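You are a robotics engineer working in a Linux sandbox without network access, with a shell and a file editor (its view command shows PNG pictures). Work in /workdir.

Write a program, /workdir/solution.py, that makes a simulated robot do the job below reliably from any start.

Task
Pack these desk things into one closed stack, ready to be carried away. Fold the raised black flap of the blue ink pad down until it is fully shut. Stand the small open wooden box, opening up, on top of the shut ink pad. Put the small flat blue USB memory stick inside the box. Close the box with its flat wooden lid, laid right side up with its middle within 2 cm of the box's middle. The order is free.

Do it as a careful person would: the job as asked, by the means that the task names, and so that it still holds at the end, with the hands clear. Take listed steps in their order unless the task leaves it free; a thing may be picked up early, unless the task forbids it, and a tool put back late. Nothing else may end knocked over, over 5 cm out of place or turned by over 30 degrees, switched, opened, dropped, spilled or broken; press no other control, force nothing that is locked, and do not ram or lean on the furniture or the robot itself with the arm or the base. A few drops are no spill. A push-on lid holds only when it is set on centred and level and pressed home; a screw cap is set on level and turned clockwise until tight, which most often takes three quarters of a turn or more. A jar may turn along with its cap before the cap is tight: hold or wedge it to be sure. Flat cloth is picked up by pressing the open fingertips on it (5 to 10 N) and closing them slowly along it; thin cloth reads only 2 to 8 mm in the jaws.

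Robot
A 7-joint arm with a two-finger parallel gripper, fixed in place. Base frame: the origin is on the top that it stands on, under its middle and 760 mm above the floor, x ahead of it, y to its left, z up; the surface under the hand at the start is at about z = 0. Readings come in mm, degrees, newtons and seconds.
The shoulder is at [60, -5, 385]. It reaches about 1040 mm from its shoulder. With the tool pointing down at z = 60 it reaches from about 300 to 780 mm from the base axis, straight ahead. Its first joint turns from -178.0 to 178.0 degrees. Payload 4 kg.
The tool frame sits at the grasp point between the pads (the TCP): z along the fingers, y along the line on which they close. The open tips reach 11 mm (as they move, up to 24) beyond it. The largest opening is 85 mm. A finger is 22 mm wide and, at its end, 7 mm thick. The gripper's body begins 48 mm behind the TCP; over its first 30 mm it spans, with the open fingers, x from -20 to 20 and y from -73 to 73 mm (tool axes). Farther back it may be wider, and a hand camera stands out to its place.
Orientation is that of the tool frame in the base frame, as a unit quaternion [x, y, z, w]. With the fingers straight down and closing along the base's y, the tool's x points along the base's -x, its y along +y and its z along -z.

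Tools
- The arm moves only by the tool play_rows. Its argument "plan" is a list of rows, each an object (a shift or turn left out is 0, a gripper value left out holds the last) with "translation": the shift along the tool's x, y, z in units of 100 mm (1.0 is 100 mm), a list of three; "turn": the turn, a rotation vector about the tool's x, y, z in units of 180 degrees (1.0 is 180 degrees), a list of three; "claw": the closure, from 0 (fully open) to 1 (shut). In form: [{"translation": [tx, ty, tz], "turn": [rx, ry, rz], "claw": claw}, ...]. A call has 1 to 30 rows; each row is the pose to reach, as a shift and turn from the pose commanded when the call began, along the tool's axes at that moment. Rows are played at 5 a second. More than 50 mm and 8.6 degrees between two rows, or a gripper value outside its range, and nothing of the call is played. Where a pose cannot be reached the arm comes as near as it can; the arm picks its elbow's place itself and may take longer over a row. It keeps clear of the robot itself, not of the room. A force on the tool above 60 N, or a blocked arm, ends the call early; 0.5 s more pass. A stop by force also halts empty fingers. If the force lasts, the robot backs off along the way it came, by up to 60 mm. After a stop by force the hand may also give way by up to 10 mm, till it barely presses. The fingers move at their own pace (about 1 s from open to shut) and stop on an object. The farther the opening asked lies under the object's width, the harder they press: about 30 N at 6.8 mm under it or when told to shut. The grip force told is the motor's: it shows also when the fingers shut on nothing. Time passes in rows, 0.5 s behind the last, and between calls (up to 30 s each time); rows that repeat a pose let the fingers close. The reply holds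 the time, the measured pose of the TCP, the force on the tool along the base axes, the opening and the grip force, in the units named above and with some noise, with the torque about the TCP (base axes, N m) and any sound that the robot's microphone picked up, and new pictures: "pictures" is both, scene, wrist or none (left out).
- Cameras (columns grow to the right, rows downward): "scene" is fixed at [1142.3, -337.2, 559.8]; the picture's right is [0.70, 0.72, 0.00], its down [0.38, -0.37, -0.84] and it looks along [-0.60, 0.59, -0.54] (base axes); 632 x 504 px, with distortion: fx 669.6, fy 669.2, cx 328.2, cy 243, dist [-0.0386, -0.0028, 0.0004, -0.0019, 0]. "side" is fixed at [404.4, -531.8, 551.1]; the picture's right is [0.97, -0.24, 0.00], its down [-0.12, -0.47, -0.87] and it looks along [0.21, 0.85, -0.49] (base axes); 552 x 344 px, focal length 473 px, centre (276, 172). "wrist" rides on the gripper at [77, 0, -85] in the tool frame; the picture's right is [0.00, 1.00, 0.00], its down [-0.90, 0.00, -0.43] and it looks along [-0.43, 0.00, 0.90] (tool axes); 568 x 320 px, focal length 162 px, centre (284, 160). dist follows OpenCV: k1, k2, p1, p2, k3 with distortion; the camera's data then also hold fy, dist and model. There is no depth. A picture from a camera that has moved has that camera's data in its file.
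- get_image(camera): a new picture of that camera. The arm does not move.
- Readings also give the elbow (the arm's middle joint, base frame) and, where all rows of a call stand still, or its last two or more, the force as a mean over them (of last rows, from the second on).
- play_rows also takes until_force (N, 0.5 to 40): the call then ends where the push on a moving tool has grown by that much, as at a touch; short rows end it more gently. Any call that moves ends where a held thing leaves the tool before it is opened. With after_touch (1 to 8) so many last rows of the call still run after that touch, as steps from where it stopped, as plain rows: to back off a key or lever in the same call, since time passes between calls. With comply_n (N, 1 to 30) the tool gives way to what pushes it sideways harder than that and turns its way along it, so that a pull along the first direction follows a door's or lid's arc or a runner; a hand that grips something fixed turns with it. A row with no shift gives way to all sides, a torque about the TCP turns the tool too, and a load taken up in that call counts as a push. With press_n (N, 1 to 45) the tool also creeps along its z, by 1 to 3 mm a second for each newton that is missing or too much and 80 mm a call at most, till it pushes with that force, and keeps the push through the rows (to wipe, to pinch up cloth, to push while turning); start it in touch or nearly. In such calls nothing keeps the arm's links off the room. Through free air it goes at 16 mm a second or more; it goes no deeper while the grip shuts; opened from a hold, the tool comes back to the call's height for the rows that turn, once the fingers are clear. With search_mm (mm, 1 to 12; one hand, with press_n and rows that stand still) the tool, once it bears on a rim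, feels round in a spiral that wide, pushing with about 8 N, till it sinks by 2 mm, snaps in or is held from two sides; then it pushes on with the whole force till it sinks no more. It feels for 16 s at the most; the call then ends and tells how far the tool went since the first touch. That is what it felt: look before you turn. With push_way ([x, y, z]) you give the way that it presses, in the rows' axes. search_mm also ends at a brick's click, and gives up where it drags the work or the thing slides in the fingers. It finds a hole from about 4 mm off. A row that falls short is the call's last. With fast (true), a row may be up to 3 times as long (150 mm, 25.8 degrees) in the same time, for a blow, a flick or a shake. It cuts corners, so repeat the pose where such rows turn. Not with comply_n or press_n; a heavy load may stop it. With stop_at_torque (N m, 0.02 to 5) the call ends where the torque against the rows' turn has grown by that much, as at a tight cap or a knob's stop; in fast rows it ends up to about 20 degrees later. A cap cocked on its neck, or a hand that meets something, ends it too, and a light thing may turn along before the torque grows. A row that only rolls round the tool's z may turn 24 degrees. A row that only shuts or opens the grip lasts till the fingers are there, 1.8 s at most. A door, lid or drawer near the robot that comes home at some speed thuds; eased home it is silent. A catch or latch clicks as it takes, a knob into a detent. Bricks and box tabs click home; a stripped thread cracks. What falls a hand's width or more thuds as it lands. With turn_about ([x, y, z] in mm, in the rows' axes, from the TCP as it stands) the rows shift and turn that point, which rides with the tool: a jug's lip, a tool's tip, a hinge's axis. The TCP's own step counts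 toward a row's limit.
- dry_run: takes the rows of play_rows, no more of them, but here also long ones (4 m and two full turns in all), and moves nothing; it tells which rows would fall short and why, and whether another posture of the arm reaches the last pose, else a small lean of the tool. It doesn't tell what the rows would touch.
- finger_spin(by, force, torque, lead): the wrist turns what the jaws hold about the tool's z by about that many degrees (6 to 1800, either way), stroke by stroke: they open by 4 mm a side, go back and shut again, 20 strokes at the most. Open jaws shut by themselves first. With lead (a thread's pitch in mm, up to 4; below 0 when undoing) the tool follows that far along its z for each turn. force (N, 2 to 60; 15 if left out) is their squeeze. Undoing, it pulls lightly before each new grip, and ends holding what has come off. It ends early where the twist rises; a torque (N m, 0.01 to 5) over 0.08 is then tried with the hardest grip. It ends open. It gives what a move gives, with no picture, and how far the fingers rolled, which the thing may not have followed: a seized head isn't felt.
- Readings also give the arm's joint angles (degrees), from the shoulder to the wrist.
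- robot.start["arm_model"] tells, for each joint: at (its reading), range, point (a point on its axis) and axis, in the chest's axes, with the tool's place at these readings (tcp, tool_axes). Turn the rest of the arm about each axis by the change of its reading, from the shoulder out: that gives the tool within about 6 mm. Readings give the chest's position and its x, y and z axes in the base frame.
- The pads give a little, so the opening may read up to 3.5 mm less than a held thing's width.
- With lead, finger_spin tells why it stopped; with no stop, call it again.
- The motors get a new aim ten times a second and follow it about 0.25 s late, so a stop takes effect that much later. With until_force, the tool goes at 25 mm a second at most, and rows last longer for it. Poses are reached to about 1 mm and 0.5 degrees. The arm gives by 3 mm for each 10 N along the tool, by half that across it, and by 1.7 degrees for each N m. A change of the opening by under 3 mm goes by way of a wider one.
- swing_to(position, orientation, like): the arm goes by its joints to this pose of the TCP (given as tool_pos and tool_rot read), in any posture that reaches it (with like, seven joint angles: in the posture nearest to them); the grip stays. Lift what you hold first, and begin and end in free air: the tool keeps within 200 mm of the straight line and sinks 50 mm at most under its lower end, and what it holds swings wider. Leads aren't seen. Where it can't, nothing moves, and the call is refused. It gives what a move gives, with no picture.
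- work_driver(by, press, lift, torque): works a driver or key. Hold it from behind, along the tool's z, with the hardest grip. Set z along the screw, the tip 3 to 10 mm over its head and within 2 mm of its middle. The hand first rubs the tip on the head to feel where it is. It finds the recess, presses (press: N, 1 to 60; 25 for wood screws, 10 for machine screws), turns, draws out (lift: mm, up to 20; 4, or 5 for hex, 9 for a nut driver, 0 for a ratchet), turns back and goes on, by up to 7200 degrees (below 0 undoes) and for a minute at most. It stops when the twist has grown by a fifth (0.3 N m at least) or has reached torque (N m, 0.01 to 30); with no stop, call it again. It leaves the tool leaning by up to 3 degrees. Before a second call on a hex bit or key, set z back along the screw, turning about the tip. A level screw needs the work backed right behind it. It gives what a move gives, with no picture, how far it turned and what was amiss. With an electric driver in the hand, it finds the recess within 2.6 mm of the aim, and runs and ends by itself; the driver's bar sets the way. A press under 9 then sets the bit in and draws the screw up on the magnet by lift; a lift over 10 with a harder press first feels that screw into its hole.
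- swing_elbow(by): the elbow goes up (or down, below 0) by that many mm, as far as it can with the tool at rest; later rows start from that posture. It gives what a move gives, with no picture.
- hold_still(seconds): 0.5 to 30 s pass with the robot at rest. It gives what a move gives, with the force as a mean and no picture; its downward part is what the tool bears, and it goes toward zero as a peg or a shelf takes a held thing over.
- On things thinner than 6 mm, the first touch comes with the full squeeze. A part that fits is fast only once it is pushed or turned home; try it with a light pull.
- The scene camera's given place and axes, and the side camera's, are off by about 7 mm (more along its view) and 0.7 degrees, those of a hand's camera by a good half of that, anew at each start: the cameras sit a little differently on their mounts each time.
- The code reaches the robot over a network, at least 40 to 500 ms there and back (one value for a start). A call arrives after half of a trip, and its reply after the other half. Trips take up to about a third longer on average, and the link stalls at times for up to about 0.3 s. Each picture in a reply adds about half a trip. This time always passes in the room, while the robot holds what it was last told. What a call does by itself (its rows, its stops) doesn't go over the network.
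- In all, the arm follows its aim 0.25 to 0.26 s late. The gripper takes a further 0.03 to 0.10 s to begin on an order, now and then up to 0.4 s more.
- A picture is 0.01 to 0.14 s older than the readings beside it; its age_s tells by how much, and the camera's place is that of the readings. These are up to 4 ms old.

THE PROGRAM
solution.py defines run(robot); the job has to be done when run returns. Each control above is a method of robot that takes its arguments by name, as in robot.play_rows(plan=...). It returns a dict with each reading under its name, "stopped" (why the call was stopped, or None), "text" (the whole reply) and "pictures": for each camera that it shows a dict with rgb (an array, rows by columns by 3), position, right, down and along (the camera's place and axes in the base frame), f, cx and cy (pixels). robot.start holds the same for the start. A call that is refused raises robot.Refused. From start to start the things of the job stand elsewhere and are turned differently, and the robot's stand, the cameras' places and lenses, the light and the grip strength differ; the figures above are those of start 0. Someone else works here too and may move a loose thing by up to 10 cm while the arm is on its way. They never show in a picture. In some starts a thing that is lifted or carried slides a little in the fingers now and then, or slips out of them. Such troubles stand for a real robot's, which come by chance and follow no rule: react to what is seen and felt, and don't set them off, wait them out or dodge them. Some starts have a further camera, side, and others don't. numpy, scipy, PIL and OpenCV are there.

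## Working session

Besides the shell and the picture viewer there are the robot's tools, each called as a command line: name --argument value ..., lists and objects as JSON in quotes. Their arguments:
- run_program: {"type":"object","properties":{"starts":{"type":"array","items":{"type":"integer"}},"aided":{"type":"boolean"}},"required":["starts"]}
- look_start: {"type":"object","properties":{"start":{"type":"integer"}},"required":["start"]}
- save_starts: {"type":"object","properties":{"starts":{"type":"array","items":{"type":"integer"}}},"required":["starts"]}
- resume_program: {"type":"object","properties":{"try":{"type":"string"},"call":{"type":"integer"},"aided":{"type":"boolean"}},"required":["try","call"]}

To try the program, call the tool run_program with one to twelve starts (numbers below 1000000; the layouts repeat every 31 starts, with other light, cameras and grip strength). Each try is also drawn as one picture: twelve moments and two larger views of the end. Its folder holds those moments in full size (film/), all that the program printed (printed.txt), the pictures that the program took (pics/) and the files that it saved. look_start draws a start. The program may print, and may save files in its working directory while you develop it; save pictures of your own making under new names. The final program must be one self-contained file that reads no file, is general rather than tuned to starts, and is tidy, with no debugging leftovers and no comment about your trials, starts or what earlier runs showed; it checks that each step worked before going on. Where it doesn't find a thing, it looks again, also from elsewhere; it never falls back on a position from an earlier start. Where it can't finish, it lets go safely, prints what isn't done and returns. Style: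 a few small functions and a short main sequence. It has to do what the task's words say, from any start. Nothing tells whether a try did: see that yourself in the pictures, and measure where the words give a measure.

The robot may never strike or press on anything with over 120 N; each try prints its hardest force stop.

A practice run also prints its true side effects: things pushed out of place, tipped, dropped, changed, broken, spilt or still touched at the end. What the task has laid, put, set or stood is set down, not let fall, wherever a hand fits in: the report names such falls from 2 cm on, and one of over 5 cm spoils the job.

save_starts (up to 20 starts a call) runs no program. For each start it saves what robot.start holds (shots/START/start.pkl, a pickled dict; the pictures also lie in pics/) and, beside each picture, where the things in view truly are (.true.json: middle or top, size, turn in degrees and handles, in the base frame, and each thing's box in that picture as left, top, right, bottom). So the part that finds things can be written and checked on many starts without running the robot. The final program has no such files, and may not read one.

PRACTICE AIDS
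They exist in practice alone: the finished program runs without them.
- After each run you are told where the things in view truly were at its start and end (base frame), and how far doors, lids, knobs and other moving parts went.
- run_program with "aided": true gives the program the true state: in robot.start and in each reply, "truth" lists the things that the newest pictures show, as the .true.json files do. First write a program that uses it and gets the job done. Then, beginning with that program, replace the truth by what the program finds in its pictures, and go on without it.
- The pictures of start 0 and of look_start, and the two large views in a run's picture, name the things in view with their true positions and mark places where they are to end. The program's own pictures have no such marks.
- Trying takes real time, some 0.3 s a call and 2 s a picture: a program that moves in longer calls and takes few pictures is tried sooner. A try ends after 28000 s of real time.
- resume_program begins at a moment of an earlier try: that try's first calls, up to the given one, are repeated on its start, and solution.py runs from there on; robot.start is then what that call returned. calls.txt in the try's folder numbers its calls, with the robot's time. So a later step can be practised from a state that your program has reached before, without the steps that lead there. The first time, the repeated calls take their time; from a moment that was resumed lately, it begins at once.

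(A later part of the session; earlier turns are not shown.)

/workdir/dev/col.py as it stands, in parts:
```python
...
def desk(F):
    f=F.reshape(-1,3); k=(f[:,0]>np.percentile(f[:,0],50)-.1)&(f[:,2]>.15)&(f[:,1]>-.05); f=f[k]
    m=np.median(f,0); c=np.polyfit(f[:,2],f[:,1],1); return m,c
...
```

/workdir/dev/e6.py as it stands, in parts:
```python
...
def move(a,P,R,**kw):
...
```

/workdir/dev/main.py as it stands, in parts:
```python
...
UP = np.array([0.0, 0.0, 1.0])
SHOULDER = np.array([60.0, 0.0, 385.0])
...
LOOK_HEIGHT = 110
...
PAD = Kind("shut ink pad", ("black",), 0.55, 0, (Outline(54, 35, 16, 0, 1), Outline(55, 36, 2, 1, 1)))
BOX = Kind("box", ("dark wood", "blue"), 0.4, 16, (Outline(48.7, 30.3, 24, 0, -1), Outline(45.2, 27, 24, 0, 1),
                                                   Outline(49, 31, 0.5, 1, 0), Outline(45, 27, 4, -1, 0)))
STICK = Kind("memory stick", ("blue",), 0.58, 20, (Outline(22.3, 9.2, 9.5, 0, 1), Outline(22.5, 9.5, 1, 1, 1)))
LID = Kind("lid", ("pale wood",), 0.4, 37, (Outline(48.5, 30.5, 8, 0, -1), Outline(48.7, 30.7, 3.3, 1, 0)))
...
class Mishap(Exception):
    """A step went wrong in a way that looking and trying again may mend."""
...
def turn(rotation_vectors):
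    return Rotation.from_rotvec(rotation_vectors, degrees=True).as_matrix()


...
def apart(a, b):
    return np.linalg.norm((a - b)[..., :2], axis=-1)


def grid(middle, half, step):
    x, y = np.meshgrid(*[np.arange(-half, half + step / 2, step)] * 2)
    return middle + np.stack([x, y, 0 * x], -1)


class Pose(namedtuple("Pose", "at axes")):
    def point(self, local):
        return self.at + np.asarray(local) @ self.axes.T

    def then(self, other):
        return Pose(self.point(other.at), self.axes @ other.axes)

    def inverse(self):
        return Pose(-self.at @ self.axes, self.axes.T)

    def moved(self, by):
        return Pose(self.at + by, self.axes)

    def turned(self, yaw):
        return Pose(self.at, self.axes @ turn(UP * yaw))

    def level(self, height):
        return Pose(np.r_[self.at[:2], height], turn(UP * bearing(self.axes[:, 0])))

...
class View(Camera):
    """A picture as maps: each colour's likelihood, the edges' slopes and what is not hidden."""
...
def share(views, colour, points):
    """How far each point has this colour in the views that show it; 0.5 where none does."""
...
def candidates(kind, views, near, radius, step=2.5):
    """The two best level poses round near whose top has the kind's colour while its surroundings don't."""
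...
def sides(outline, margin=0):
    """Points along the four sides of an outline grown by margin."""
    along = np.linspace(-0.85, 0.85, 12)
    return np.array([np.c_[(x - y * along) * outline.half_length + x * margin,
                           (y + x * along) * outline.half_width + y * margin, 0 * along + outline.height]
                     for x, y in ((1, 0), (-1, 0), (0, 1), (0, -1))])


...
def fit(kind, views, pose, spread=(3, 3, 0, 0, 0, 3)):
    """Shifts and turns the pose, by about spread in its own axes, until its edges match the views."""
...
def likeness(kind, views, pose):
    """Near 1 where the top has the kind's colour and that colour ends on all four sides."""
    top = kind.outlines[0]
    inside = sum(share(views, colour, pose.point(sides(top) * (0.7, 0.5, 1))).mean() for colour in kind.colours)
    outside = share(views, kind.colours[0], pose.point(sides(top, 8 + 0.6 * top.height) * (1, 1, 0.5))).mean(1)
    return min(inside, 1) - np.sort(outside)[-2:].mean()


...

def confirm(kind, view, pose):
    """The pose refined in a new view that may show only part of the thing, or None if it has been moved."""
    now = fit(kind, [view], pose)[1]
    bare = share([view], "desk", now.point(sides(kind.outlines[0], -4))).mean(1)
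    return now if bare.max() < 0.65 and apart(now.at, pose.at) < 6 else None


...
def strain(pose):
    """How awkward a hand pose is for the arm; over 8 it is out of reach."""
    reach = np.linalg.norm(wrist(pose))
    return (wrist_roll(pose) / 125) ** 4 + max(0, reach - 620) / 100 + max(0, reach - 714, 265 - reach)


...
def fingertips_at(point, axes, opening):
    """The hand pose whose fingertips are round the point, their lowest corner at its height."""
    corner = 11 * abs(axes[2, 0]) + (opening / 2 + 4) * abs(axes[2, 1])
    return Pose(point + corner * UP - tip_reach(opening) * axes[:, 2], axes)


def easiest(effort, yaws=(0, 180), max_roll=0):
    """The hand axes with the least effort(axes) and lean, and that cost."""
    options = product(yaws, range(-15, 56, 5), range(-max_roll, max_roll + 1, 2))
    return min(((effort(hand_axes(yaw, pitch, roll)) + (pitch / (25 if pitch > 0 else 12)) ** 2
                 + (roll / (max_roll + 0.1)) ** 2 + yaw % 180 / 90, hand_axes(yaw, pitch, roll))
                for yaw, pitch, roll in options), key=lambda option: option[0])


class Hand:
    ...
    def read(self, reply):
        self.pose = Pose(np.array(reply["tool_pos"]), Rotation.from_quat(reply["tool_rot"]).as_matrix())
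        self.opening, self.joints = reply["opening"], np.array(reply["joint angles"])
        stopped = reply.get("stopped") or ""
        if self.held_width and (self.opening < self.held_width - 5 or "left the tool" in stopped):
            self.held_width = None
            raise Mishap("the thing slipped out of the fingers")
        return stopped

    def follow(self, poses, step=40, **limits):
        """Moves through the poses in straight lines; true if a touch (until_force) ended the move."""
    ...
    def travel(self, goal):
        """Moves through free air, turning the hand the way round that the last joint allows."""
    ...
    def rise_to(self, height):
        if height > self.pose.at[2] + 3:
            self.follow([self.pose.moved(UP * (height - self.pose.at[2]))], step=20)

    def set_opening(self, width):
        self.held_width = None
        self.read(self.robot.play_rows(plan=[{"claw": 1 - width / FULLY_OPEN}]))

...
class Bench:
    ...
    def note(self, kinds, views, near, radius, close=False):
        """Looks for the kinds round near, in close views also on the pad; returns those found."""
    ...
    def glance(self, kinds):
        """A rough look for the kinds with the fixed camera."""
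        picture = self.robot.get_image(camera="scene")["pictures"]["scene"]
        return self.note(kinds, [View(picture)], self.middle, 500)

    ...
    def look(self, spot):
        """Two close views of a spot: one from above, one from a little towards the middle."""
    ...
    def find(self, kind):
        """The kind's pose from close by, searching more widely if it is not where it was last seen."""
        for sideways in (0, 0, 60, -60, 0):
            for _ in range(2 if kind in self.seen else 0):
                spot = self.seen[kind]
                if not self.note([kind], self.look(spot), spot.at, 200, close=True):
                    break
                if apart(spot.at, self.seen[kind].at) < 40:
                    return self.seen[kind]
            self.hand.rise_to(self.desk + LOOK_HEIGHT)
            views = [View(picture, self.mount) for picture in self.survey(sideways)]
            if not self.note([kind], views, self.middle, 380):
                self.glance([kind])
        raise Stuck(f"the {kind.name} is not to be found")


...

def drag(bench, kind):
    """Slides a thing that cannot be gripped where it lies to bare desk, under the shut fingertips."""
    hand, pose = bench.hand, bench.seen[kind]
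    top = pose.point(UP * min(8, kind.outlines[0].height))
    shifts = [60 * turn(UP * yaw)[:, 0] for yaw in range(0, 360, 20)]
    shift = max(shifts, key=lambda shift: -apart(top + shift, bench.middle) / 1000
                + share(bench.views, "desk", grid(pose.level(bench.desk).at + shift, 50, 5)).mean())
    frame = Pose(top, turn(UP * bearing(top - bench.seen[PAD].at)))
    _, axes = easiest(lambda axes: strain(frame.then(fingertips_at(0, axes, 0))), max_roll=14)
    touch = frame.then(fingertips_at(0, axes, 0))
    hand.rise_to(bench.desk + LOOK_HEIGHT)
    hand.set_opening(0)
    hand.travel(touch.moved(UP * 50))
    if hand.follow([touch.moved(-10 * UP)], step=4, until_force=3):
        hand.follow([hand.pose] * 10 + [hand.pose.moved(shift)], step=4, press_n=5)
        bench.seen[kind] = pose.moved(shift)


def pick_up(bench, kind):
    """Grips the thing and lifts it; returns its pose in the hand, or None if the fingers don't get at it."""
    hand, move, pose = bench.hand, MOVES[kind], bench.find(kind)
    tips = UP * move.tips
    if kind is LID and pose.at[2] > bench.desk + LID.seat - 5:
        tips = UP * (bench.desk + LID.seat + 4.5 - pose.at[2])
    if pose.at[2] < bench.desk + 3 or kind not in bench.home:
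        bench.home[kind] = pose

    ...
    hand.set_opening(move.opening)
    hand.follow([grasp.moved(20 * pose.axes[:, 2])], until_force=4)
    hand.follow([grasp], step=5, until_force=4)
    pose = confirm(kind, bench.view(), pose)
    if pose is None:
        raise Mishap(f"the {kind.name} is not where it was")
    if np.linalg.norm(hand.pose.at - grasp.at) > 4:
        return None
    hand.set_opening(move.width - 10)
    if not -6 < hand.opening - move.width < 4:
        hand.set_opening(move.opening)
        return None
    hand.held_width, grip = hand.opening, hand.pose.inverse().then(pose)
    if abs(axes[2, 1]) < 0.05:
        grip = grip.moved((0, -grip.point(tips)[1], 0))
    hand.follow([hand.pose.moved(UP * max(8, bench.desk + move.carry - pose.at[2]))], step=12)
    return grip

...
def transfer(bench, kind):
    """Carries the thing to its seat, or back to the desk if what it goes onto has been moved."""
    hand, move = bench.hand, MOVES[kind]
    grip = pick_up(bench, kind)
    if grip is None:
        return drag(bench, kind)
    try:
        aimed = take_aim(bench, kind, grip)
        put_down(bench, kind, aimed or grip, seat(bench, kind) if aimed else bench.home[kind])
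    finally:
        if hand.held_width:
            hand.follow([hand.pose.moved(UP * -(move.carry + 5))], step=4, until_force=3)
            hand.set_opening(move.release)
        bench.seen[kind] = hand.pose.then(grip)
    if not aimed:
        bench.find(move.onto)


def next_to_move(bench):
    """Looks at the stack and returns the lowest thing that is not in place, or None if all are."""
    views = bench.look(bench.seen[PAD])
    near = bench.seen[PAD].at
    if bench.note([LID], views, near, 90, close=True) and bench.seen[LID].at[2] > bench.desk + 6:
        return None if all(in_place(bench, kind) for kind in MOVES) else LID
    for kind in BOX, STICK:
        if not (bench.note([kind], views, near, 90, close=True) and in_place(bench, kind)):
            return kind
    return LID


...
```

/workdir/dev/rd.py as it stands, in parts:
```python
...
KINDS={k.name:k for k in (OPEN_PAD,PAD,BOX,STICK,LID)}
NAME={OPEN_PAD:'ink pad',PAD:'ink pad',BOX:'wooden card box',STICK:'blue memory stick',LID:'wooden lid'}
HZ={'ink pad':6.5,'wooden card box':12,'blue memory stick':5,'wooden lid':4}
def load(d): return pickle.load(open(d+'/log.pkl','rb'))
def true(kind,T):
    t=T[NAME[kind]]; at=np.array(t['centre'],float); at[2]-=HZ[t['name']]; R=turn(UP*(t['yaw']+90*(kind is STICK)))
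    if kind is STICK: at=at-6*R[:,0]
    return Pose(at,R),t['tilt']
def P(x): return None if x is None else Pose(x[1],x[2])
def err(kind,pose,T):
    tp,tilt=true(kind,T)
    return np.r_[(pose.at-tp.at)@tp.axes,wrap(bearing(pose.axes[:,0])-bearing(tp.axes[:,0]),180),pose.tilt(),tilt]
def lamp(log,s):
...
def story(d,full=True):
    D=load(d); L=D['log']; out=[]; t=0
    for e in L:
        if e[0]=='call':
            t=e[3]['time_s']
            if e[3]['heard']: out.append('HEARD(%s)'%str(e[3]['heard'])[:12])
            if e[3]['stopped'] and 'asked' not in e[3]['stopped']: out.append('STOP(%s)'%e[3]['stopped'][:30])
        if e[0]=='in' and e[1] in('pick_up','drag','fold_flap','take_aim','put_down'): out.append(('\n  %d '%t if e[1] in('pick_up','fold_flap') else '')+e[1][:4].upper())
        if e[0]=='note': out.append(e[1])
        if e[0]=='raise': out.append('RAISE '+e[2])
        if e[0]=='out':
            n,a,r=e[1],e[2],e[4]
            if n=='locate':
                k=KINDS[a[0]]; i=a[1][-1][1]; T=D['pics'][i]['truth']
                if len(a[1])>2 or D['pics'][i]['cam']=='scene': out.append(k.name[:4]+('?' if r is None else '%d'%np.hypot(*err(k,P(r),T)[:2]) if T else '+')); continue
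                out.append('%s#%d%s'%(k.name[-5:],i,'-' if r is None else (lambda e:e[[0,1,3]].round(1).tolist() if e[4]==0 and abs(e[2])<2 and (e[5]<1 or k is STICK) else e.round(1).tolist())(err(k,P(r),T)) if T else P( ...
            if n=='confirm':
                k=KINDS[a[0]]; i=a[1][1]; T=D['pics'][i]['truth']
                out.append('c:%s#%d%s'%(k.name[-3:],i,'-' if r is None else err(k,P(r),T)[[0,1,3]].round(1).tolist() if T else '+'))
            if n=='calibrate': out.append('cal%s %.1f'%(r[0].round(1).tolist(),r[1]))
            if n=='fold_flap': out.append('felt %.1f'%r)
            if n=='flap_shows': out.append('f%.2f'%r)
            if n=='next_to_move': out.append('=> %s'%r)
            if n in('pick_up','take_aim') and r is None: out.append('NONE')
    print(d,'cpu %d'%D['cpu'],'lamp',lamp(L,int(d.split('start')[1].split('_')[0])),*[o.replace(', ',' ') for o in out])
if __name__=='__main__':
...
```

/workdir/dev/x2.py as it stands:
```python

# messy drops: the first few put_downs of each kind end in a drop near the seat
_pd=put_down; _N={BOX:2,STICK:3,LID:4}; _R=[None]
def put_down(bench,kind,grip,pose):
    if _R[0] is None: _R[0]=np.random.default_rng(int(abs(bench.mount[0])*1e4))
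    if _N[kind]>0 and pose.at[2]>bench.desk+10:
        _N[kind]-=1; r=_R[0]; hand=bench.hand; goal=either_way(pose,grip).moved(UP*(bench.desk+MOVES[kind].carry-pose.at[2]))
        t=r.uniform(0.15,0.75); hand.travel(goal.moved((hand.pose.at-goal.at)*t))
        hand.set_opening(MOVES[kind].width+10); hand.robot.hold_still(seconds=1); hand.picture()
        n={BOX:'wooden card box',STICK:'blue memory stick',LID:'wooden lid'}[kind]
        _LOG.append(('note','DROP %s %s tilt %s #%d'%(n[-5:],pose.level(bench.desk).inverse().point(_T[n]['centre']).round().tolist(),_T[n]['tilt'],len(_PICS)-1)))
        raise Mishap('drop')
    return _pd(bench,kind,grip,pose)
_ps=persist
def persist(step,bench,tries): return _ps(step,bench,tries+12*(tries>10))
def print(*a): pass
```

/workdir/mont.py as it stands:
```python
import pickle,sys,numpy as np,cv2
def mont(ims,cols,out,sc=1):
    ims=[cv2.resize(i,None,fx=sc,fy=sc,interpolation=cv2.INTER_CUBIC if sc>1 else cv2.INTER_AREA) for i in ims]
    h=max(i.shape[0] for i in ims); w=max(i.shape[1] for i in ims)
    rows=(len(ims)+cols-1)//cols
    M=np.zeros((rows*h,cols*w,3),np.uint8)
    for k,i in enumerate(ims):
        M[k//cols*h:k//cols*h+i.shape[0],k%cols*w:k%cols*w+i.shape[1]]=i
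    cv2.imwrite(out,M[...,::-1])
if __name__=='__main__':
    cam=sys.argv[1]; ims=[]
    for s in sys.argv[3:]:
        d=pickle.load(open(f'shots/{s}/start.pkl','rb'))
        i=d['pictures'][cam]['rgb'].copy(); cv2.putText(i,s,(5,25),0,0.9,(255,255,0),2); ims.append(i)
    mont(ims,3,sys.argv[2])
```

```bash
cd /workdir && for s in 7 12 3; do python dev/rd.py runs/015_start$s | tail -n +3 | sed "s/RAISE Mishap('drop')//; s/Mishap//; s/memory //; s/lid#[0-9]*- //g" | cut -c1-300 | head -22; echo; done
```

```text
  117 PICK box#15[1.1 -0.6 0.1 -0.0 0.0 0.0] c:box#16[0.7 -0.1 0.4] TAKE c:pad#17[0.5 0.4 0.5] DROP d box [-27.0 59.0 21.0] tilt 18 #18 box#20[0.7 -3.9 0.3 -0.6 16.6 18.0] => box 
  163 PICK box#22[0.5 -4.0 -0.6 0.1 17.1 18.0] c:box#23[0.6 -4.2 0.6] TAKE c:pad#24[0.8 0.7 0.6] DROP d box [-10.0 59.0 21.0] tilt 18 #25 box#27[0.2 -4.5 -0.3 -0.3 17.4 18.0] => box 
  210 PICK box#29[0.6 -4.4 -0.1 -0.1 16.8 18.0] c:box#30[0.2 -4.5 0.4] TAKE c:pad#31[0.9 1.5 0.2] PUT_ box#33[0.8 -0.9 0.1 0.0 0.0 0.0] stick#33- => stick 
  257 PICK stick#35[0.8 -0.7 0.1 -0.5 0.0 90.0] c:ick#36[1.9 -0.8 0.6] TAKE c:box#37[0.9 -1.4 -0.5] DROP stick [-11.0 -27.0 45.0] tilt 90 #38 box#40[1.1 -0.5 0.1 -0.4 0.0 0.0] stick#40[0.9 -0.5 -2.9 -0.1 3.3 90.0] => stick 
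  311 PICK stick#42[0.6 -0.4 -2.8 0.4 3.4 90.0] c:ick#43[0.4 -0.1 -0.1] TAKE c:box#44[0.9 -1.2 0.1] DROP stick [22.0 -89.0 5.0] tilt 90 #45 box#47[0.9 -0.8 0.1 0.1 0.0 0.0] stick#47[1.3 0.2 -1.0] => stick 
  355 PICK stick#49[1.1 -0.1 0.4] c:ick#50[2.6 -0.1 -0.1] TAKE c:box#51[0.9 -0.8 0.1] DROP stick [-13.0 -115.0 5.0] tilt 90 #52 box#54[1.0 -0.9 0.1 0.0 0.0 0.0] stick#54- => stick 
  401 PICK stick#56[0.7 1.2 -1.6] stick#58[0.9 1.7 -0.2] c:ick#59- RAISE ('the stick is not where it was') box#61[0.8 -0.8 0.1 0.1 0.0 0.0] stick#61- => memory stick 
  448 PICK stick#63[0.9 0.7 -0.8] stick#65[0.8 0.4 -0.3] c:ick#66[3.6 -0.1 0.0] TAKE c:box#67[0.8 -1.4 -0.3] PUT_ box#69[1.2 -0.9 0.1 0.2 0.0 0.0] stick#69[2.1 -0.2 0.1 -0.7 0.0 90.0] => lid 
  509 PICK lid#71[-0.0 -0.7 -0.0] c:lid#72[1.2 -0.2 0.3] TAKE c:box#73[0.9 -0.8 0.1] DROP n lid [-14.0 -29.0 44.0] tilt 0 #74 lid#76[0.7 0.1 -2.9 0.1 0.0 0.0] => lid 
  553 PICK lid#78[0.8 0.2 -2.9 0.1 0.0 0.0] c:lid#79[0.1 0.2 0.9] TAKE c:box#80[1.1 -1.0 0.2] DROP n lid [-27.0 -49.0 24.0] tilt 48 #81 lid#83[-0.6 3.2 -1.9 1.9 47.7 48.0] => lid 
  594 PICK lid#85[-6.8 2.6 -9.9 2.7 46.3 48.0] NONE DRAG lid#87[0.5 -1.4 2.1 1.1 7.0 0.0] box#87[0.9 -0.3 0.1 -0.0 0.0 0.0] stick#87[1.8 -0.7 0.1 -0.8 0.0 90.0] => lid 
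  637 PICK lid#89[0.2 -0.4 0.1 -0.4 0.0 0.0] c:lid#90[1.4 0.0 -0.4] TAKE c:box#91[1.0 -0.3 -0.0] DROP n lid [-12.0 -22.0 44.0] tilt 0 #92 lid#94[0.3 -0.3 -2.9 -0.3 0.0 0.0] => lid 
  683 PICK lid#96[0.5 0.0 -2.9 -0.5 0.0 0.0] c:lid#97[-0.0 -0.2 0.7] TAKE c:box#98[0.7 -1.2 0.1] DROP n lid [-44.0 -63.0 12.0] tilt 19 #99 lid#101[-0.6 1.0 -1.4 -0.1 18.0 19.0] => lid 
  724 PICK lid#103[-0.0 0.8 -0.2 -0.1 18.8 19.0] c:lid#104[0.4 1.8 -0.4] NONE DRAG lid#106[8.6 3.6 14.5 1.4 6.4 0.0] => lid 
  776 PICK lid#108[-0.2 -0.9 0.1 -0.2 0.0 0.0] c:lid#109[0.9 -0.8 0.0] TAKE c:box#110[0.8 -0.1 -0.6] PUT_ lid#112[1.1 -0.8 0.1 0.3 0.0 0.0] => None

  90 PICK box#15[0.7 0.0 0.4] c:box#16[0.9 0.1 0.2] TAKE c:pad#17[-0.5 0.8 0.2] DROP d box [-21.0 56.0 21.0] tilt 19 #18 box#20[1.0 -4.1 1.1 0.1 19.0 19.0] => box 
  124 PICK box#22[1.3 -3.7 1.4 -0.1 18.6 19.0] c:box#23[0.6 -2.9 -0.3] TAKE c:pad#24[-0.1 0.8 0.2] DROP d box [-28.0 65.0 20.0] tilt 16 #25 box#27[0.7 -2.8 0.3 -0.3 15.8 16.0] => box 
  155 PICK box#29[1.3 -2.9 0.7 -0.1 16.8 16.0] c:box#30[0.6 -2.2 -0.3] TAKE c:pad#31[-0.3 0.8 0.1] PUT_ box#33[1.5 0.3 -0.4] stick#33- => stick 
  192 PICK stick#35[-0.5 0.3 -0.1] c:ick#36[-0.7 -0.6 -0.3] TAKE c:box#37[1.2 0.1 -0.4] DROP stick [-36.0 119.0 5.0] tilt 90 #38 box#40[1.5 0.5 -0.0 -0.3 0.0 0.0] stick#40- => stick 
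  228 PICK stick#42[12.3 0.4 -0.1] stick#44[12.5 0.9 -0.9] c:ick#45[11.4 0.8 -0.6] TAKE c:box#46[1.1 0.4 -0.4] DROP stick [-16.0 17.0 25.0] tilt 90 #47 box#49[1.1 0.3 -0.0 -0.4 0.0 0.0] stick#49[12.0 -1.6 0.7] => lid 
  266 PICK lid#51[0.1 -0.7 0.2] c:lid#52[-0.1 -0.1 -0.1] RAISE ('the thing slipped out of the fingers') STOP(stopped in row 1: the held thi) box#54[1.3 0.5 -0.2] stick#54[12.3 -1.5 -0.0 0.5 0.0 90.0] => lid 
  303 PICK lid#56[0.7 -1.3 -0.2] c:RAISE ('the lid is not where it was') box#59[1.5 0.6 -0.4] stick#59[12.1 -1.2 -0.0 1.2 0.0 90.0] => lid 
  336 PICK lid#61[0.4 -0.7 -0.4] lid#63[-0.0 -0.7 0.1] c:lid#64[0.2 0.2 0.3] TAKE c:box#65[0.5 0.5 -0.3] DROP n lid [-17.0 40.0 29.0] tilt 65 #66 box#68[1.5 0.3 -0.0 -0.3 0.0 0.0] stick#68[12.0 0.7 2.0] => lid 
  383 PICK lid? lid? lid? lid? lid? lid? lid? lid? lid? lid? RAISE Stuck('the lid is not to be found')

  129 PICK lid#15[-1.5 -1.1 0.0 0.2 0.0 0.0] c:lid#16[-0.9 -0.8 0.3] TAKE c:box#17[-0.5 1.8 -1.1] NONE PUT_ box#19[-0.3 1.8 -0.5] lid#21[-0.6 22.4 25.2 -8.6 17.3 0.0] => lid 
  209 PICK lid#23[-1.0 -1.0 0.1] c:lid#24[0.3 -0.6 0.1] TAKE c:box#25[-0.6 2.0 -0.5] NONE PUT_ box#27[-0.3 1.8 -0.6] lid#29[0.1 20.8 23.4 -6.0 15.2 0.0] => lid 
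  289 PICK lid#31[-1.5 -0.9 0.0 0.3 0.0 0.0] c:lid#32[-0.8 -0.5 0.5] TAKE c:box#33[-0.3 1.8 -1.1] NONE PUT_ box#35[-0.2 1.9 -0.5] lid#37[1.5 29.1 32.5 -6.6 17.5 0.0] => lid 
  371 PICK lid#39[-1.1 -0.9 0.5] c:lid#40[-0.4 -0.7 0.5] TAKE c:box#41[-0.5 2.0 -0.9] NONE PUT_ box#43[0.1 1.9 -0.7] lid#45[-0.1 30.3 33.7 -8.1 17.3 0.0] => lid 
  450 PICK lid#47[-1.2 -0.8 -0.2] c:lid#48[-1.0 -0.5 -0.2] TAKE c:box#49[-0.4 1.8 -1.2] NONE PUT_ box#51[-0.2 1.9 -0.6] lid#53[3.0 29.0 32.1 -8.4 17.8 0.0] => lid 
  553 PICK lid#55[-0.8 -1.3 0.0 -0.5 0.0 0.0] c:lid#56[-0.1 -0.8 -0.5] TAKE c:box#57[-0.2 1.7 -0.9] NONE PUT_ box#59[-0.0 1.8 -0.6] lid#61[0.6 32.0 34.7 -9.3 18.3 0.0] => lid 
  632 PICK lid#63[-1.1 -1.2 -0.1] c:lid#64[-0.4 -1.1 -0.4] TAKE c:box#65[-0.5 1.9 -1.2] NONE PUT_ box#67[-0.2 1.9 -0.5] lid#69[-4.3 42.9 37.0 -15.9 0.0 0.0] => lid 
  712 PICK lid#71[-1.3 -0.8 0.4] lid#73[-1.2 -0.9 0.4] c:lid#74[-0.1 -0.5 0.2] TAKE c:box#75[-0.4 2.1 -0.8] NONE PUT_ box#77[-0.3 1.7 0.0 -0.5 0.0 0.0] lid#79[-6.7 44.4 37.0 -19.9 0.0 0.0] => lid 
  803 PICK lid#81[-1.0 -0.6 0.3] lid#83[-1.0 -0.8 0.0] c:lid#84[-0.1 -0.3 0.4] NONE DRAG lid#86[-0.8 -0.8 -0.2] box#86- => box 
  890 PICK box#88[-0.2 1.8 -0.5] c:box#89[0.2 1.3 -0.2] TAKE c:pad#90- NONE PUT_ k pad#92[-0.3 -0.2 -0.3] lid#94[-1.8 22.8 30.3 2.6 25.8 0.0] => lid 
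  983 PICK lid#96[-1.2 -0.2 0.0 -0.5 0.0 0.0] c:lid#97[-0.8 0.0 -0.4] TAKE c:box#98[-0.1 2.3 0.1] NONE PUT_ box#100[-0.0 1.8 0.0 -0.1 0.0 0.0] lid#102[0.6 1.2 14.5 7.3 21.3 0.0] => lid 
  1067 PICK lid#104[-0.2 -0.7 0.0 0.5 0.0 0.0] c:lid#105[-0.3 -0.8 0.5] TAKE c:box#106[0.0 1.9 -0.6] NONE PUT_ box#108[0.2 1.9 -0.2] lid#110[2.0 24.7 37.0 1.8 0.0 0.0] => lid 
  1150 PICK lid#112[-1.4 -1.1 0.0 0.4 0.0 0.0] c:lid#113[-1.1 -0.6 0.4] TAKE c:box#114[0.1 1.7 -0.6] NONE PUT_ RAISE ('the thing slipped out of the fingers') lid#116[-0.8 6.2 9.3 4.6 12.0 0.0] => lid 
  1214 PICK lid#118[-1.1 -0.7 0.0 -0.3 0.0 0.0] c:lid#119[-0.7 -0.3 -0.5] TAKE c:box#120[-0.2 1.6 -0.5] NONE PUT_ box#122[0.1 1.7 0.0] lid#124[0.7 6.2 10.3 4.6 12.2 0.0] => lid 
  1297 PICK lid#126[-0.5 -0.8 0.0 -0.6 0.0 0.0] c:lid#127[-0.0 -0.7 -0.6] NONE DRAG box#129- => box 
  1363 PICK box#131[0.0 1.6 -0.0] c:box#132[-0.1 1.3 0.5] TAKE c:pad#133[0.5 0.7 0.2] DROP d box [-8.0 -15.0 28.0] tilt 0 #134 box#136[-0.0 -0.5 -0.4] => box 
  1428 PICK box#138[-0.1 0.0 -0.4] c:box#139[-0.2 -0.6 -0.3] TAKE c:pad#140[-0.0 0.9 0.2] DROP d box [-28.0 -61.0 21.0] tilt 17 #141 box#143[0.3 -3.8 0.2 0.1 16.1 17.0] => box 
  1476 PICK box#145[0.5 -3.7 -0.7 0.1 15.7 17.0] c:box#146[0.4 -3.4 0.4] TAKE c:pad#147[-0.1 0.8 0.3] PUT_ box#149[0.4 0.5 -0.7] stick#149- => stick 
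  1527 PICK stick#151[1.3 0.6 -0.2] c:ick#152[-0.0 1.1 -0.4] TAKE c:box#153[0.3 0.6 -0.6] DROP stick [-34.0 -65.0 5.0] tilt 90 #154 box#156[0.4 0.6 -0.6] stick#156[12.3 0.5 1.1] => stick 
  1601 PICK stick#158[12.6 0.2 0.0 1.1 0.0 90.0] c:ick#159[12.5 0.5 0.2] TAKE c:box#160[0.3 0.0 -0.0] DROP stick [-38.0 -54.0 5.0] tilt 90 #161 box#163[0.6 0.1 0.0] stick#163[11.5 0.0 0.9] => stick 
  1651 PICK stick#165[11.7 0.1 0.0 -0.4 0.0 90.0] c:ick#166[11.9 -0.0 -0.3] NONE DRAG box#168[0.5 -0.1 -0.0] stick#168[12.7 0.5 0.8] => stick 
  1722 PICK stick#170[12.8 0.2 0.0 -0.3 0.0 90.0] c:ick#171[12.7 0.5 -0.2] NONE DRAG box#173[0.6 0.4 -0.1] stick#173[12.4 0.7 0.0 -0.1 0.0 90.0] => stick 
```

```bash
cd /workdir && python dev/rd.py runs/015_start3 | tail -n +25 | sed "s/RAISE Mishap('drop')//; s/Mishap//; s/memory //; s/lid#[0-9]*- //g" | cut -c1-250 | head -12; python - <<'E'
import sys; sys.path[:0]=['dev','.']
from rd import *
D=load('runs/015_start3'); E=load('runs/015_start12')
for i in range(160,190,3): print(i,D['pics'][i]['truth']['blue memory stick']['centre'],D['pics'][i]['truth']['ink pad']['centre'],end='; ')
mont([D['pics'][i]['pic']['rgb'] for i in (13,166,170,171)]+[E['pics'][i]['pic']['rgb'] for i in (67,68)],2,'v/a.png')
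E
```

```text
  1790 PICK stick#175[12.6 0.4 -0.6] c:ick#176[12.8 0.5 -0.4] TAKE c:box#177[0.1 0.7 -0.2] DROP stick [-16.0 -17.0 25.0] tilt 90 #178 box#180[0.5 0.5 0.1] stick#180[12.0 0.4 -0.9] => lid 
  1840 PICK lid#182[-1.2 -1.0 0.0 0.9 0.0 0.0] c:lid#183[-0.5 -0.7 0.6] TAKE c:box#184[0.5 0.3 0.1] DROP n lid [-29.0 -71.0 4.0] tilt 0 #185 lid#187[-1.4 0.1 -0.0] box#187[0.1 -0.0 0.3] stick#187[11.9 0.1 0.0 -1.3 0.0 90.0] => lid 
  1899 PICK lid#189[-1.2 0.9 -0.0] c:lid#190[-1.6 0.9 -0.1] NONE DRAG box#192[0.1 0.3 0.4] stick#192[12.0 -0.1 0.0 -1.0 0.0 90.0] => lid 
  1973 PICK lid#194[-0.5 0.8 -0.2] c:lid#195[0.3 1.0 -0.2] TAKE c:box#196[-0.0 0.6 0.2] DROP n lid [-29.0 -67.0 10.0] tilt 14 #197 lid#199[-0.5 2.2 0.8 -1.1 16.3 14.0] => lid 
  2022 PICK lid#201[-0.3 1.8 1.3 -1.6 16.0 14.0] c:lid#202[0.5 2.1 -1.4] TAKE c:box#203- NONE PUT_ STOP(stopped in row 3: the held thi) RAISE ('the thing slipped out of the fingers') lid#205[-1.2 0.8 0.8 0.2 6.0 0.0] box#205[-0.1 0.2 -0.0] => box 
  2085 PICK box#207[0.2 0.1 -0.2] c:box#208[-0.3 -0.3 -0.4] TAKE c:pad#209[-0.2 -0.5 -0.1] PUT_
160 [585.0, 101.0, 52.0] [499.0, 162.0, 7.0]; 163 [549.0, 118.0, 5.0] [499.0, 162.0, 7.0]; 166 [549.0, 118.0, 5.0] [499.0, 162.0, 7.0]; 169 [559.0, 118.0, 5.0] [499.0, 162.0, 7.0]; 172 [569.0, 118.0, 5.0] [499.0, 162.0, 7.0]; 175 [569.0, 118.0, 5.0] [499.0, 162.0, 7.0]; 178 [515.0, 146.0, 25.0] [499.0, 162.0, 7.0]; 181 [515.0, 146.0, 25.0] [499.0, 162.0, 7.0]; 184 [515.0, 146.0, 25.0] [499.0, 162.0, 7.0]; 187 [496.0, 150.0, 25.0] [499.0, 162.0, 7.0]; 
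```

View /workdir/v/a.png

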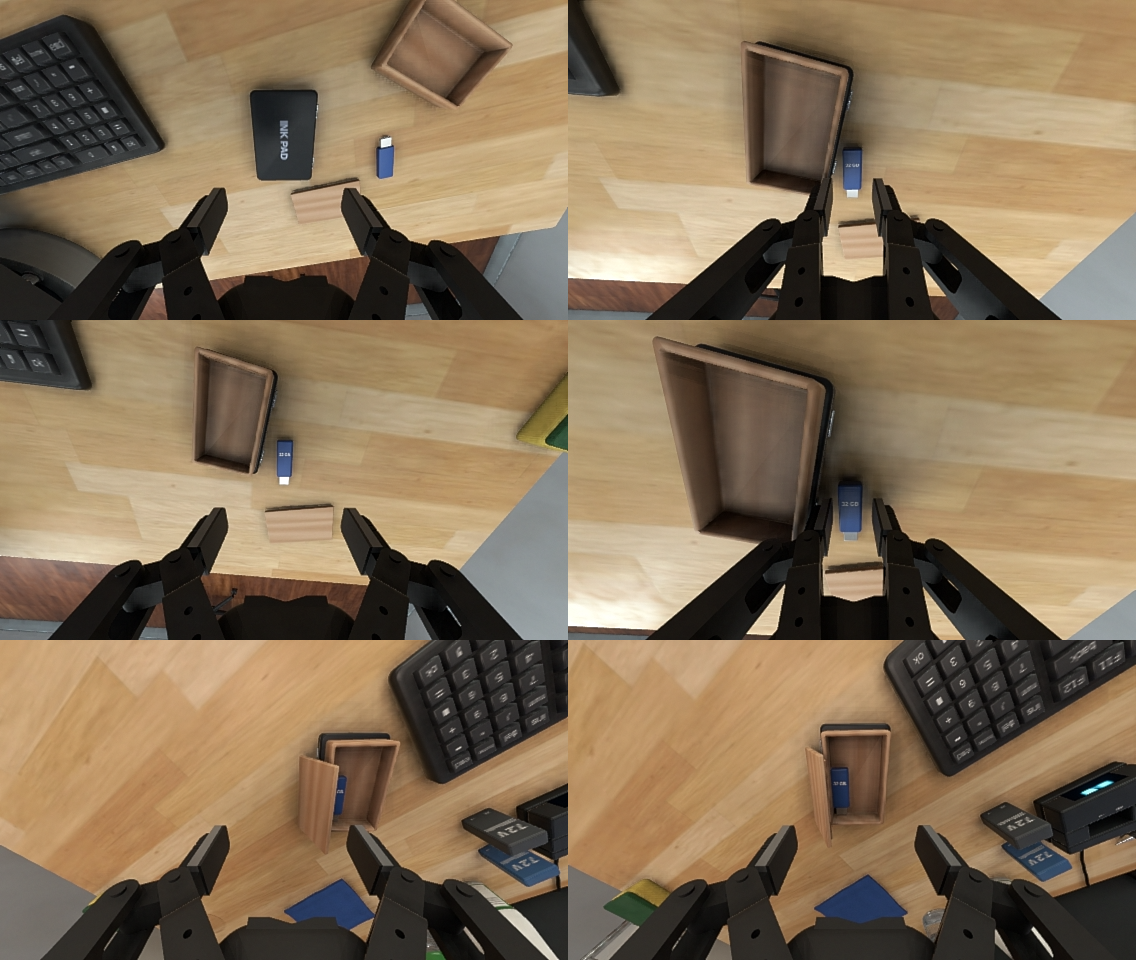

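```bash
cd /workdir && cat > dev/t2.py <<'E'
import sys; sys.path[:0]=['dev','.']
from rd import *
for d in sys.argv[1:]:
  D=load(d); L=D['log']
  for i,e in enumerate(L):
    if e[0]=='in' and e[1]=='drag': n=e[2]
    if e[0]=='out' and e[1]=='drag':
        k=KINDS[e[2][1]]; c=[x[3] for x in L[:i] if x[0]=='call'][-2:]
        a,b=(D['pics'][min(j,len(D['pics'])-1)]['truth'][NAME[k]] for j in (n-1,n+1))
        print(d[-7:],k.name[-5:],c[0]['tool_pos'],(np.array(c[1]['tool_pos'])-c[0]['tool_pos']).round().tolist(),c[1]['wrist_force'],'moved',(np.array(b['centre'])-a['centre']).tolist(),a['yaw'],b['yaw'])
E
python dev/t2.py runs/015_start{3,7}
```

```text
_start3 lid [531.6, 23.7, 31.7] [31.0, 53.0, 0.0] [-1.0, -0.7, 4.7] moved [31.0, 50.0, 0.0] 1.0 10.0
_start3 lid [563.6, 73.4, 32.0] [32.0, -52.0, -0.0] [0.1, 0.9, 5.9] moved [31.0, -50.0, 0.0] 10.0 12.0
_start3 stick [547.7, 121.8, 33.2] [61.0, 1.0, -9.0] [-3.3, -1.1, 5.2] moved [10.0, 0.0, 0.0] 6.0 6.0
_start3 stick [557.5, 124.6, 33.2] [59.0, 0.0, -9.0] [-3.0, 0.4, 5.8] moved [10.0, 0.0, 0.0] 6.0 6.0
_start3 lid [565.8, 125.2, 31.9] [46.0, 38.0, -0.0] [-1.6, -2.4, 5.9] moved [42.0, 34.0, 0.0] 76.0 77.0
_start7 lid [574.8, 143.8, 44.0] [11.0, -58.0, -12.0] [-1.4, 1.4, 4.7] moved [12.0, -48.0, -20.0] 11.0 8.0
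_start7 lid [566.4, 130.9, 43.4] [11.0, -59.0, -12.0] [-0.1, -0.2, 4.8] moved [6.0, -34.0, -8.0] 13.0 13.0
```

```bash
cd /workdir && cat > dev/t5.py <<'E'
import sys; sys.path[:0]=['dev','.']
from rd import *
D=load('runs/015_start12'); k=LID
n=0
for e in D['log']:
    if e[0]=='out' and e[1]=='locate' and e[2][0]=='lid' and e[2][1][-1][1]>66 and len(e[2][1])==2:
        V=[View(D['pics'][v[1]]['pic'],v[2]) for v in e[2][1]]; T=D['pics'][e[2][1][-1][1]]['truth']
        g=sorted((g for a in e[2][2] for g in candidates(k,V,np.array(a[0]),a[1])),key=lambda g:-g[0])
        print([v[1] for v in e[2][1]],[(round(float(s),2),err(k,p,T)[:4].round().tolist()) for s,p in g[:3]])
        for roll in (0,-50,50):
            p=g[0][1].level(-40+20); t=time.time()
            s,p=fit(k,V,p.then(Pose(np.zeros(3),turn([roll,0,0]))),(4,4,6,12,12,4))
            print('   ',roll,round(s,1),err(k,p,T),round(likeness(k,V,p),2),round(time.time()-t,1))
        n+=1
        if n>2: break
E
python dev/t5.py
```

```text
[67, 68] [(0.15, [-32.0, 14.0, -25.0, -13.0]), (0.14, [-45.0, 35.0, -5.0, -85.0]), (0.13, [-48.0, 36.0, 12.0, -73.0])]
    0 1.8 [-18.2  16.3 -10.7  -2.6  33.8  65. ] 0.04 0.9
    -50 1.9 [-18.   37.9 -27.3   3.7  34.4  65. ] -0.16 0.9
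    50 1.9 [-19.2  21.4 -15.6  -7.7  43.   65. ] -0.05 1.0
[69, 70] [(0.26, [120.0, 129.0, -25.0, 59.0]), (0.18, [127.0, 158.0, -25.0, 71.0]), (0.12, [-51.0, 22.0, -5.0, -43.0])]
    0 1.0 [ 82.9 147.3 -11.9  38.7  34.9  65. ] -0.24 0.8
    -50 0.6 [110.9 127.8 -26.8  19.5  81.   65. ] 0.03 0.7
    50 0.8 [100.5 124.7 -22.7  22.9  30.1  65. ] 0.01 0.7
[76, 77] [(0.26, [121.0, 132.0, -25.0, 65.0]), (0.19, [98.0, 113.0, -25.0, 41.0]), (0.12, [-48.0, 36.0, -5.0, -61.0])]
    0 0.6 [ 76.7 147.8  -7.9  65.4  54.6  65. ] -0.34 0.8
    -50 0.7 [102.5 130.3 -30.2  28.3  57.6  65. ] 0.01 1.0
    50 0.5 [ 83.5 139.2  -5.6  73.   25.3  65. ] -0.02 0.8
```

```bash
cd /workdir && cat > dev/t5.py <<'E'
import sys; sys.path[:0]=['dev','.']
from rd import *
for d,ids in (('runs/015_start12',((67,68),(69,70),(76,77))),('runs/015_start7',((82,83),(84,85),(68,69)))):
  D=load(d); k=LID
  mount=[e[4][0] for e in D['log'] if e[0]=='out' and e[1]=='calibrate'][-1]
  for ii in ids:
    V=[View(D['pics'][i]['pic'],mount) for i in ii]; T=D['pics'][ii[1]]['truth']; box=true(BOX,T)[0]
    for yaw in (0,180):
        p=box.turned(yaw).then(Pose(np.array([0,40,8.]),turn([-60,0,0])))
        s,p=fit(k,V,p,(20,4,4,8,4,4)); top=k.outlines[0]
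        print(ii,yaw,round(s,1),err(k,p,T),round(likeness(k,V,p),2),{c:round(float(share(V,c,p.point(sides(top)*(.7,.5,1))).mean()),2) for c in('pale wood','dark wood','desk')})
E
python dev/t5.py
```

```text
(67, 68) 0 2.4 [ 0.4  4.2  2.3 -0.3 66.2 65. ] 0.01 {'pale wood': 0.31, 'dark wood': 0.69, 'desk': 0.02}
(67, 68) 180 1.5 [-10.1  81.3 -16.2   0.   51.   65. ] 0.04 {'pale wood': 0.26, 'dark wood': 0.29, 'desk': 0.47}
(69, 70) 0 2.2 [-0.7  4.   1.9 -0.5 66.  65. ] -0.08 {'pale wood': 0.12, 'dark wood': 0.88, 'desk': 0.02}
(69, 70) 180 1.6 [-15.5  79.9  -9.8  -2.3  44.3  65. ] 0.22 {'pale wood': 0.31, 'dark wood': 0.4, 'desk': 0.31}
(76, 77) 0 2.2 [-0.6  3.9  1.5 -0.8 65.7 65. ] -0.09 {'pale wood': 0.13, 'dark wood': 0.87, 'desk': 0.02}
(76, 77) 180 1.4 [ -1.8  80.8 -11.6   4.4  44.3  65. ] 0.03 {'pale wood': 0.24, 'dark wood': 0.43, 'desk': 0.35}
(82, 83) 0 1.5 [ 19.5  92.9 -17.8  -6.7  53.3  48. ] 0.0 {'pale wood': 0.17, 'dark wood': 0.38, 'desk': 0.36}
(82, 83) 180 2.6 [ 0.6  3.5  1.5  0.3 49.1 48. ] 0.71 {'pale wood': 0.93, 'dark wood': 0.07, 'desk': 0.02}
(84, 85) 0 1.7 [ 15.4  91.3 -21.9  -4.3  58.5  48. ] 0.01 {'pale wood': 0.18, 'dark wood': 0.4, 'desk': 0.35}
(84, 85) 180 2.7 [-0.1  3.4  0.3  1.1 47.9 48. ] 0.87 {'pale wood': 0.93, 'dark wood': 0.07, 'desk': 0.02}
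(68, 69) 0 1.6 [104.2 208.5   2.9   7.1  53.9   0. ] 0.01 {'pale wood': 0.2, 'dark wood': 0.37, 'desk': 0.34}
(68, 69) 180 1.5 [120.3 134.9  18.9  11.4  67.7   0. ] -0.14 {'pale wood': 0.04, 'dark wood': 0.04, 'desk': 0.76}
```

```bash
cd /workdir && python - <<'E'
s=open('dev/main.py').read()
def rep(a,b):
    global s
    assert s.count(a)==1,(s.count(a),a)
    s=s.replace(a,b)
a=s.index('def drag(bench'); b=s.index('def pick_up')
s=s[:a]+'''def push_clear(bench, kind):
    """Pushes a thing that cannot be gripped where it lies along one of its axes, towards bare desk."""
    hand, pose, top = bench.hand, bench.seen[kind], kind.outlines[0]
    lanes = []
    for yaw, half in zip((0, 90, 180, 270), top[:2] * 2):
        way = pose.level(bench.desk).turned(yaw)
        aside = -4 * np.sign(way.inverse().point(bench.seen[PAD].at)[1])
        start, ahead = way.point((-half - 25, aside, 0)), way.point((half + 35, 0, 0))
        bare = [share(bench.views, "desk", grid(spot, size, 4)).mean() for spot, size in ((start, 12), (ahead, 28))]
        lanes.append((np.prod(bare) - abs(apart(ahead, SHOULDER) - 500) / 1000, Pose(start, way.axes)))
    for _, lane in sorted(lanes, key=lambda lane: -lane[0]):
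        lane = lane.level(max(bench.desk, pose.at[2]) + 2)
        cost, axes = easiest(lambda axes: strain(lane.then(fingertips_at(0, axes, 0))), (90, 270), 24)
        start, shift = lane.then(fingertips_at(0, axes, 0)), 75 * lane.axes[:, 0]
        hand.rise_to(bench.desk + LOOK_HEIGHT)
        hand.set_opening(0)
        if cost < 12:
            hand.travel(start.moved(UP * 60))
            if not hand.follow([start], step=5, until_force=3):
                hand.follow([start.moved(shift)], step=5, until_force=5)
                bench.seen[kind] = pose.moved(0.8 * shift)
                return


'''+s[b:]
rep("return drag(bench, kind)","return push_clear(bench, kind)")
rep('''    hand.set_opening(move.width - 10)
    if not -6 < hand.opening - move.width < 4:''','''    hand.set_opening(move.width - 14)
    if not -12 < hand.opening - move.width < 4:''')
rep("self.opening < self.held_width - 5","self.opening < self.held_width - 4")
rep('''    if bench.note([LID], views, near, 90, close=True) and bench.seen[LID].at[2] > bench.desk + 6:
''','''    if LID in bench.home and bench.note([LID], views, near, 200, close=True) and bench.seen[LID].at[2] > bench.desk + 6:
''')
rep('''            if not self.note([kind], views, self.middle, 380):
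                self.glance([kind])
''','''            found = self.note([kind], views, self.middle, 380) or self.glance([kind])
            if not found and kind is LID and (pose := leaning_lid(self.look(self.seen[BOX]), self.seen[BOX])):
                self.seen[LID] = pose
                return pose
''')
rep('''def confirm(kind''','''def leaning_lid(views, box):
    """The lid's pose if it stands against a side of the box, too steep and shaded to be located; else None."""
    starts = [box.turned(yaw).then(Pose((0, 40, 8), turn([-60, 0, 0]))) for yaw in (0, 180)]
    _, pose = max((fit(LID, views, start, (20, 4, 4, 8, 4, 4)) for start in starts), key=lambda f: f[0])
    return pose if share(views, "desk", pose.point(sides(LID.outlines[0], -10))).mean() < 0.15 else None


def confirm(kind''')
open('dev/main.py','w').write(s)
for f in 'dev/hook.py','dev/rd.py','dev/t2.py':
    h=open(f).read().replace('drag','push_clear'); open(f,'w').write(h)
r=open('dev/rd.py').read()
r=r.replace("""    if kind is STICK: at=at-6*R[:,0]
""","""    at=np.array(t['centre'],float)-HZ[t['name']]*UP
    if kind is STICK: at=at-6*R[:,0]
""").replace("""    return np.r_[(pose.at""","""    if kind is STICK and (pose.at-tp.at)@tp.axes[:,0]>6: tp=tp.moved(12*tp.axes[:,0])
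    if kind is not STICK and tilt>3: tp=Pose(tp.at+HZ[NAME[kind]]*(UP-pose.axes[:,2]),tp.axes)
    return np.r_[(pose.at""")
r=r.replace("e.round(1).tolist())(err(k,P(r),T))","e.round().astype(int).tolist())(err(k,P(r),T))").replace("if e[4]==0 and","if e[4]<.1 and")
r=r.replace("*[o.replace(', ',' ') for o in out])","*[o.replace(', ',' ').replace('RAISE Mishap(\\'drop\\')','').replace('Mishap','').replace('memory ','') for o in out if not (o.startswith('lid#') and o.endswith('-'))])")
open('dev/rd.py','w').write(r)
E
cat dev/main.py dev/hook.py dev/x2.py > solution.py; python -c "import solution"
```

```text
(no output)
```

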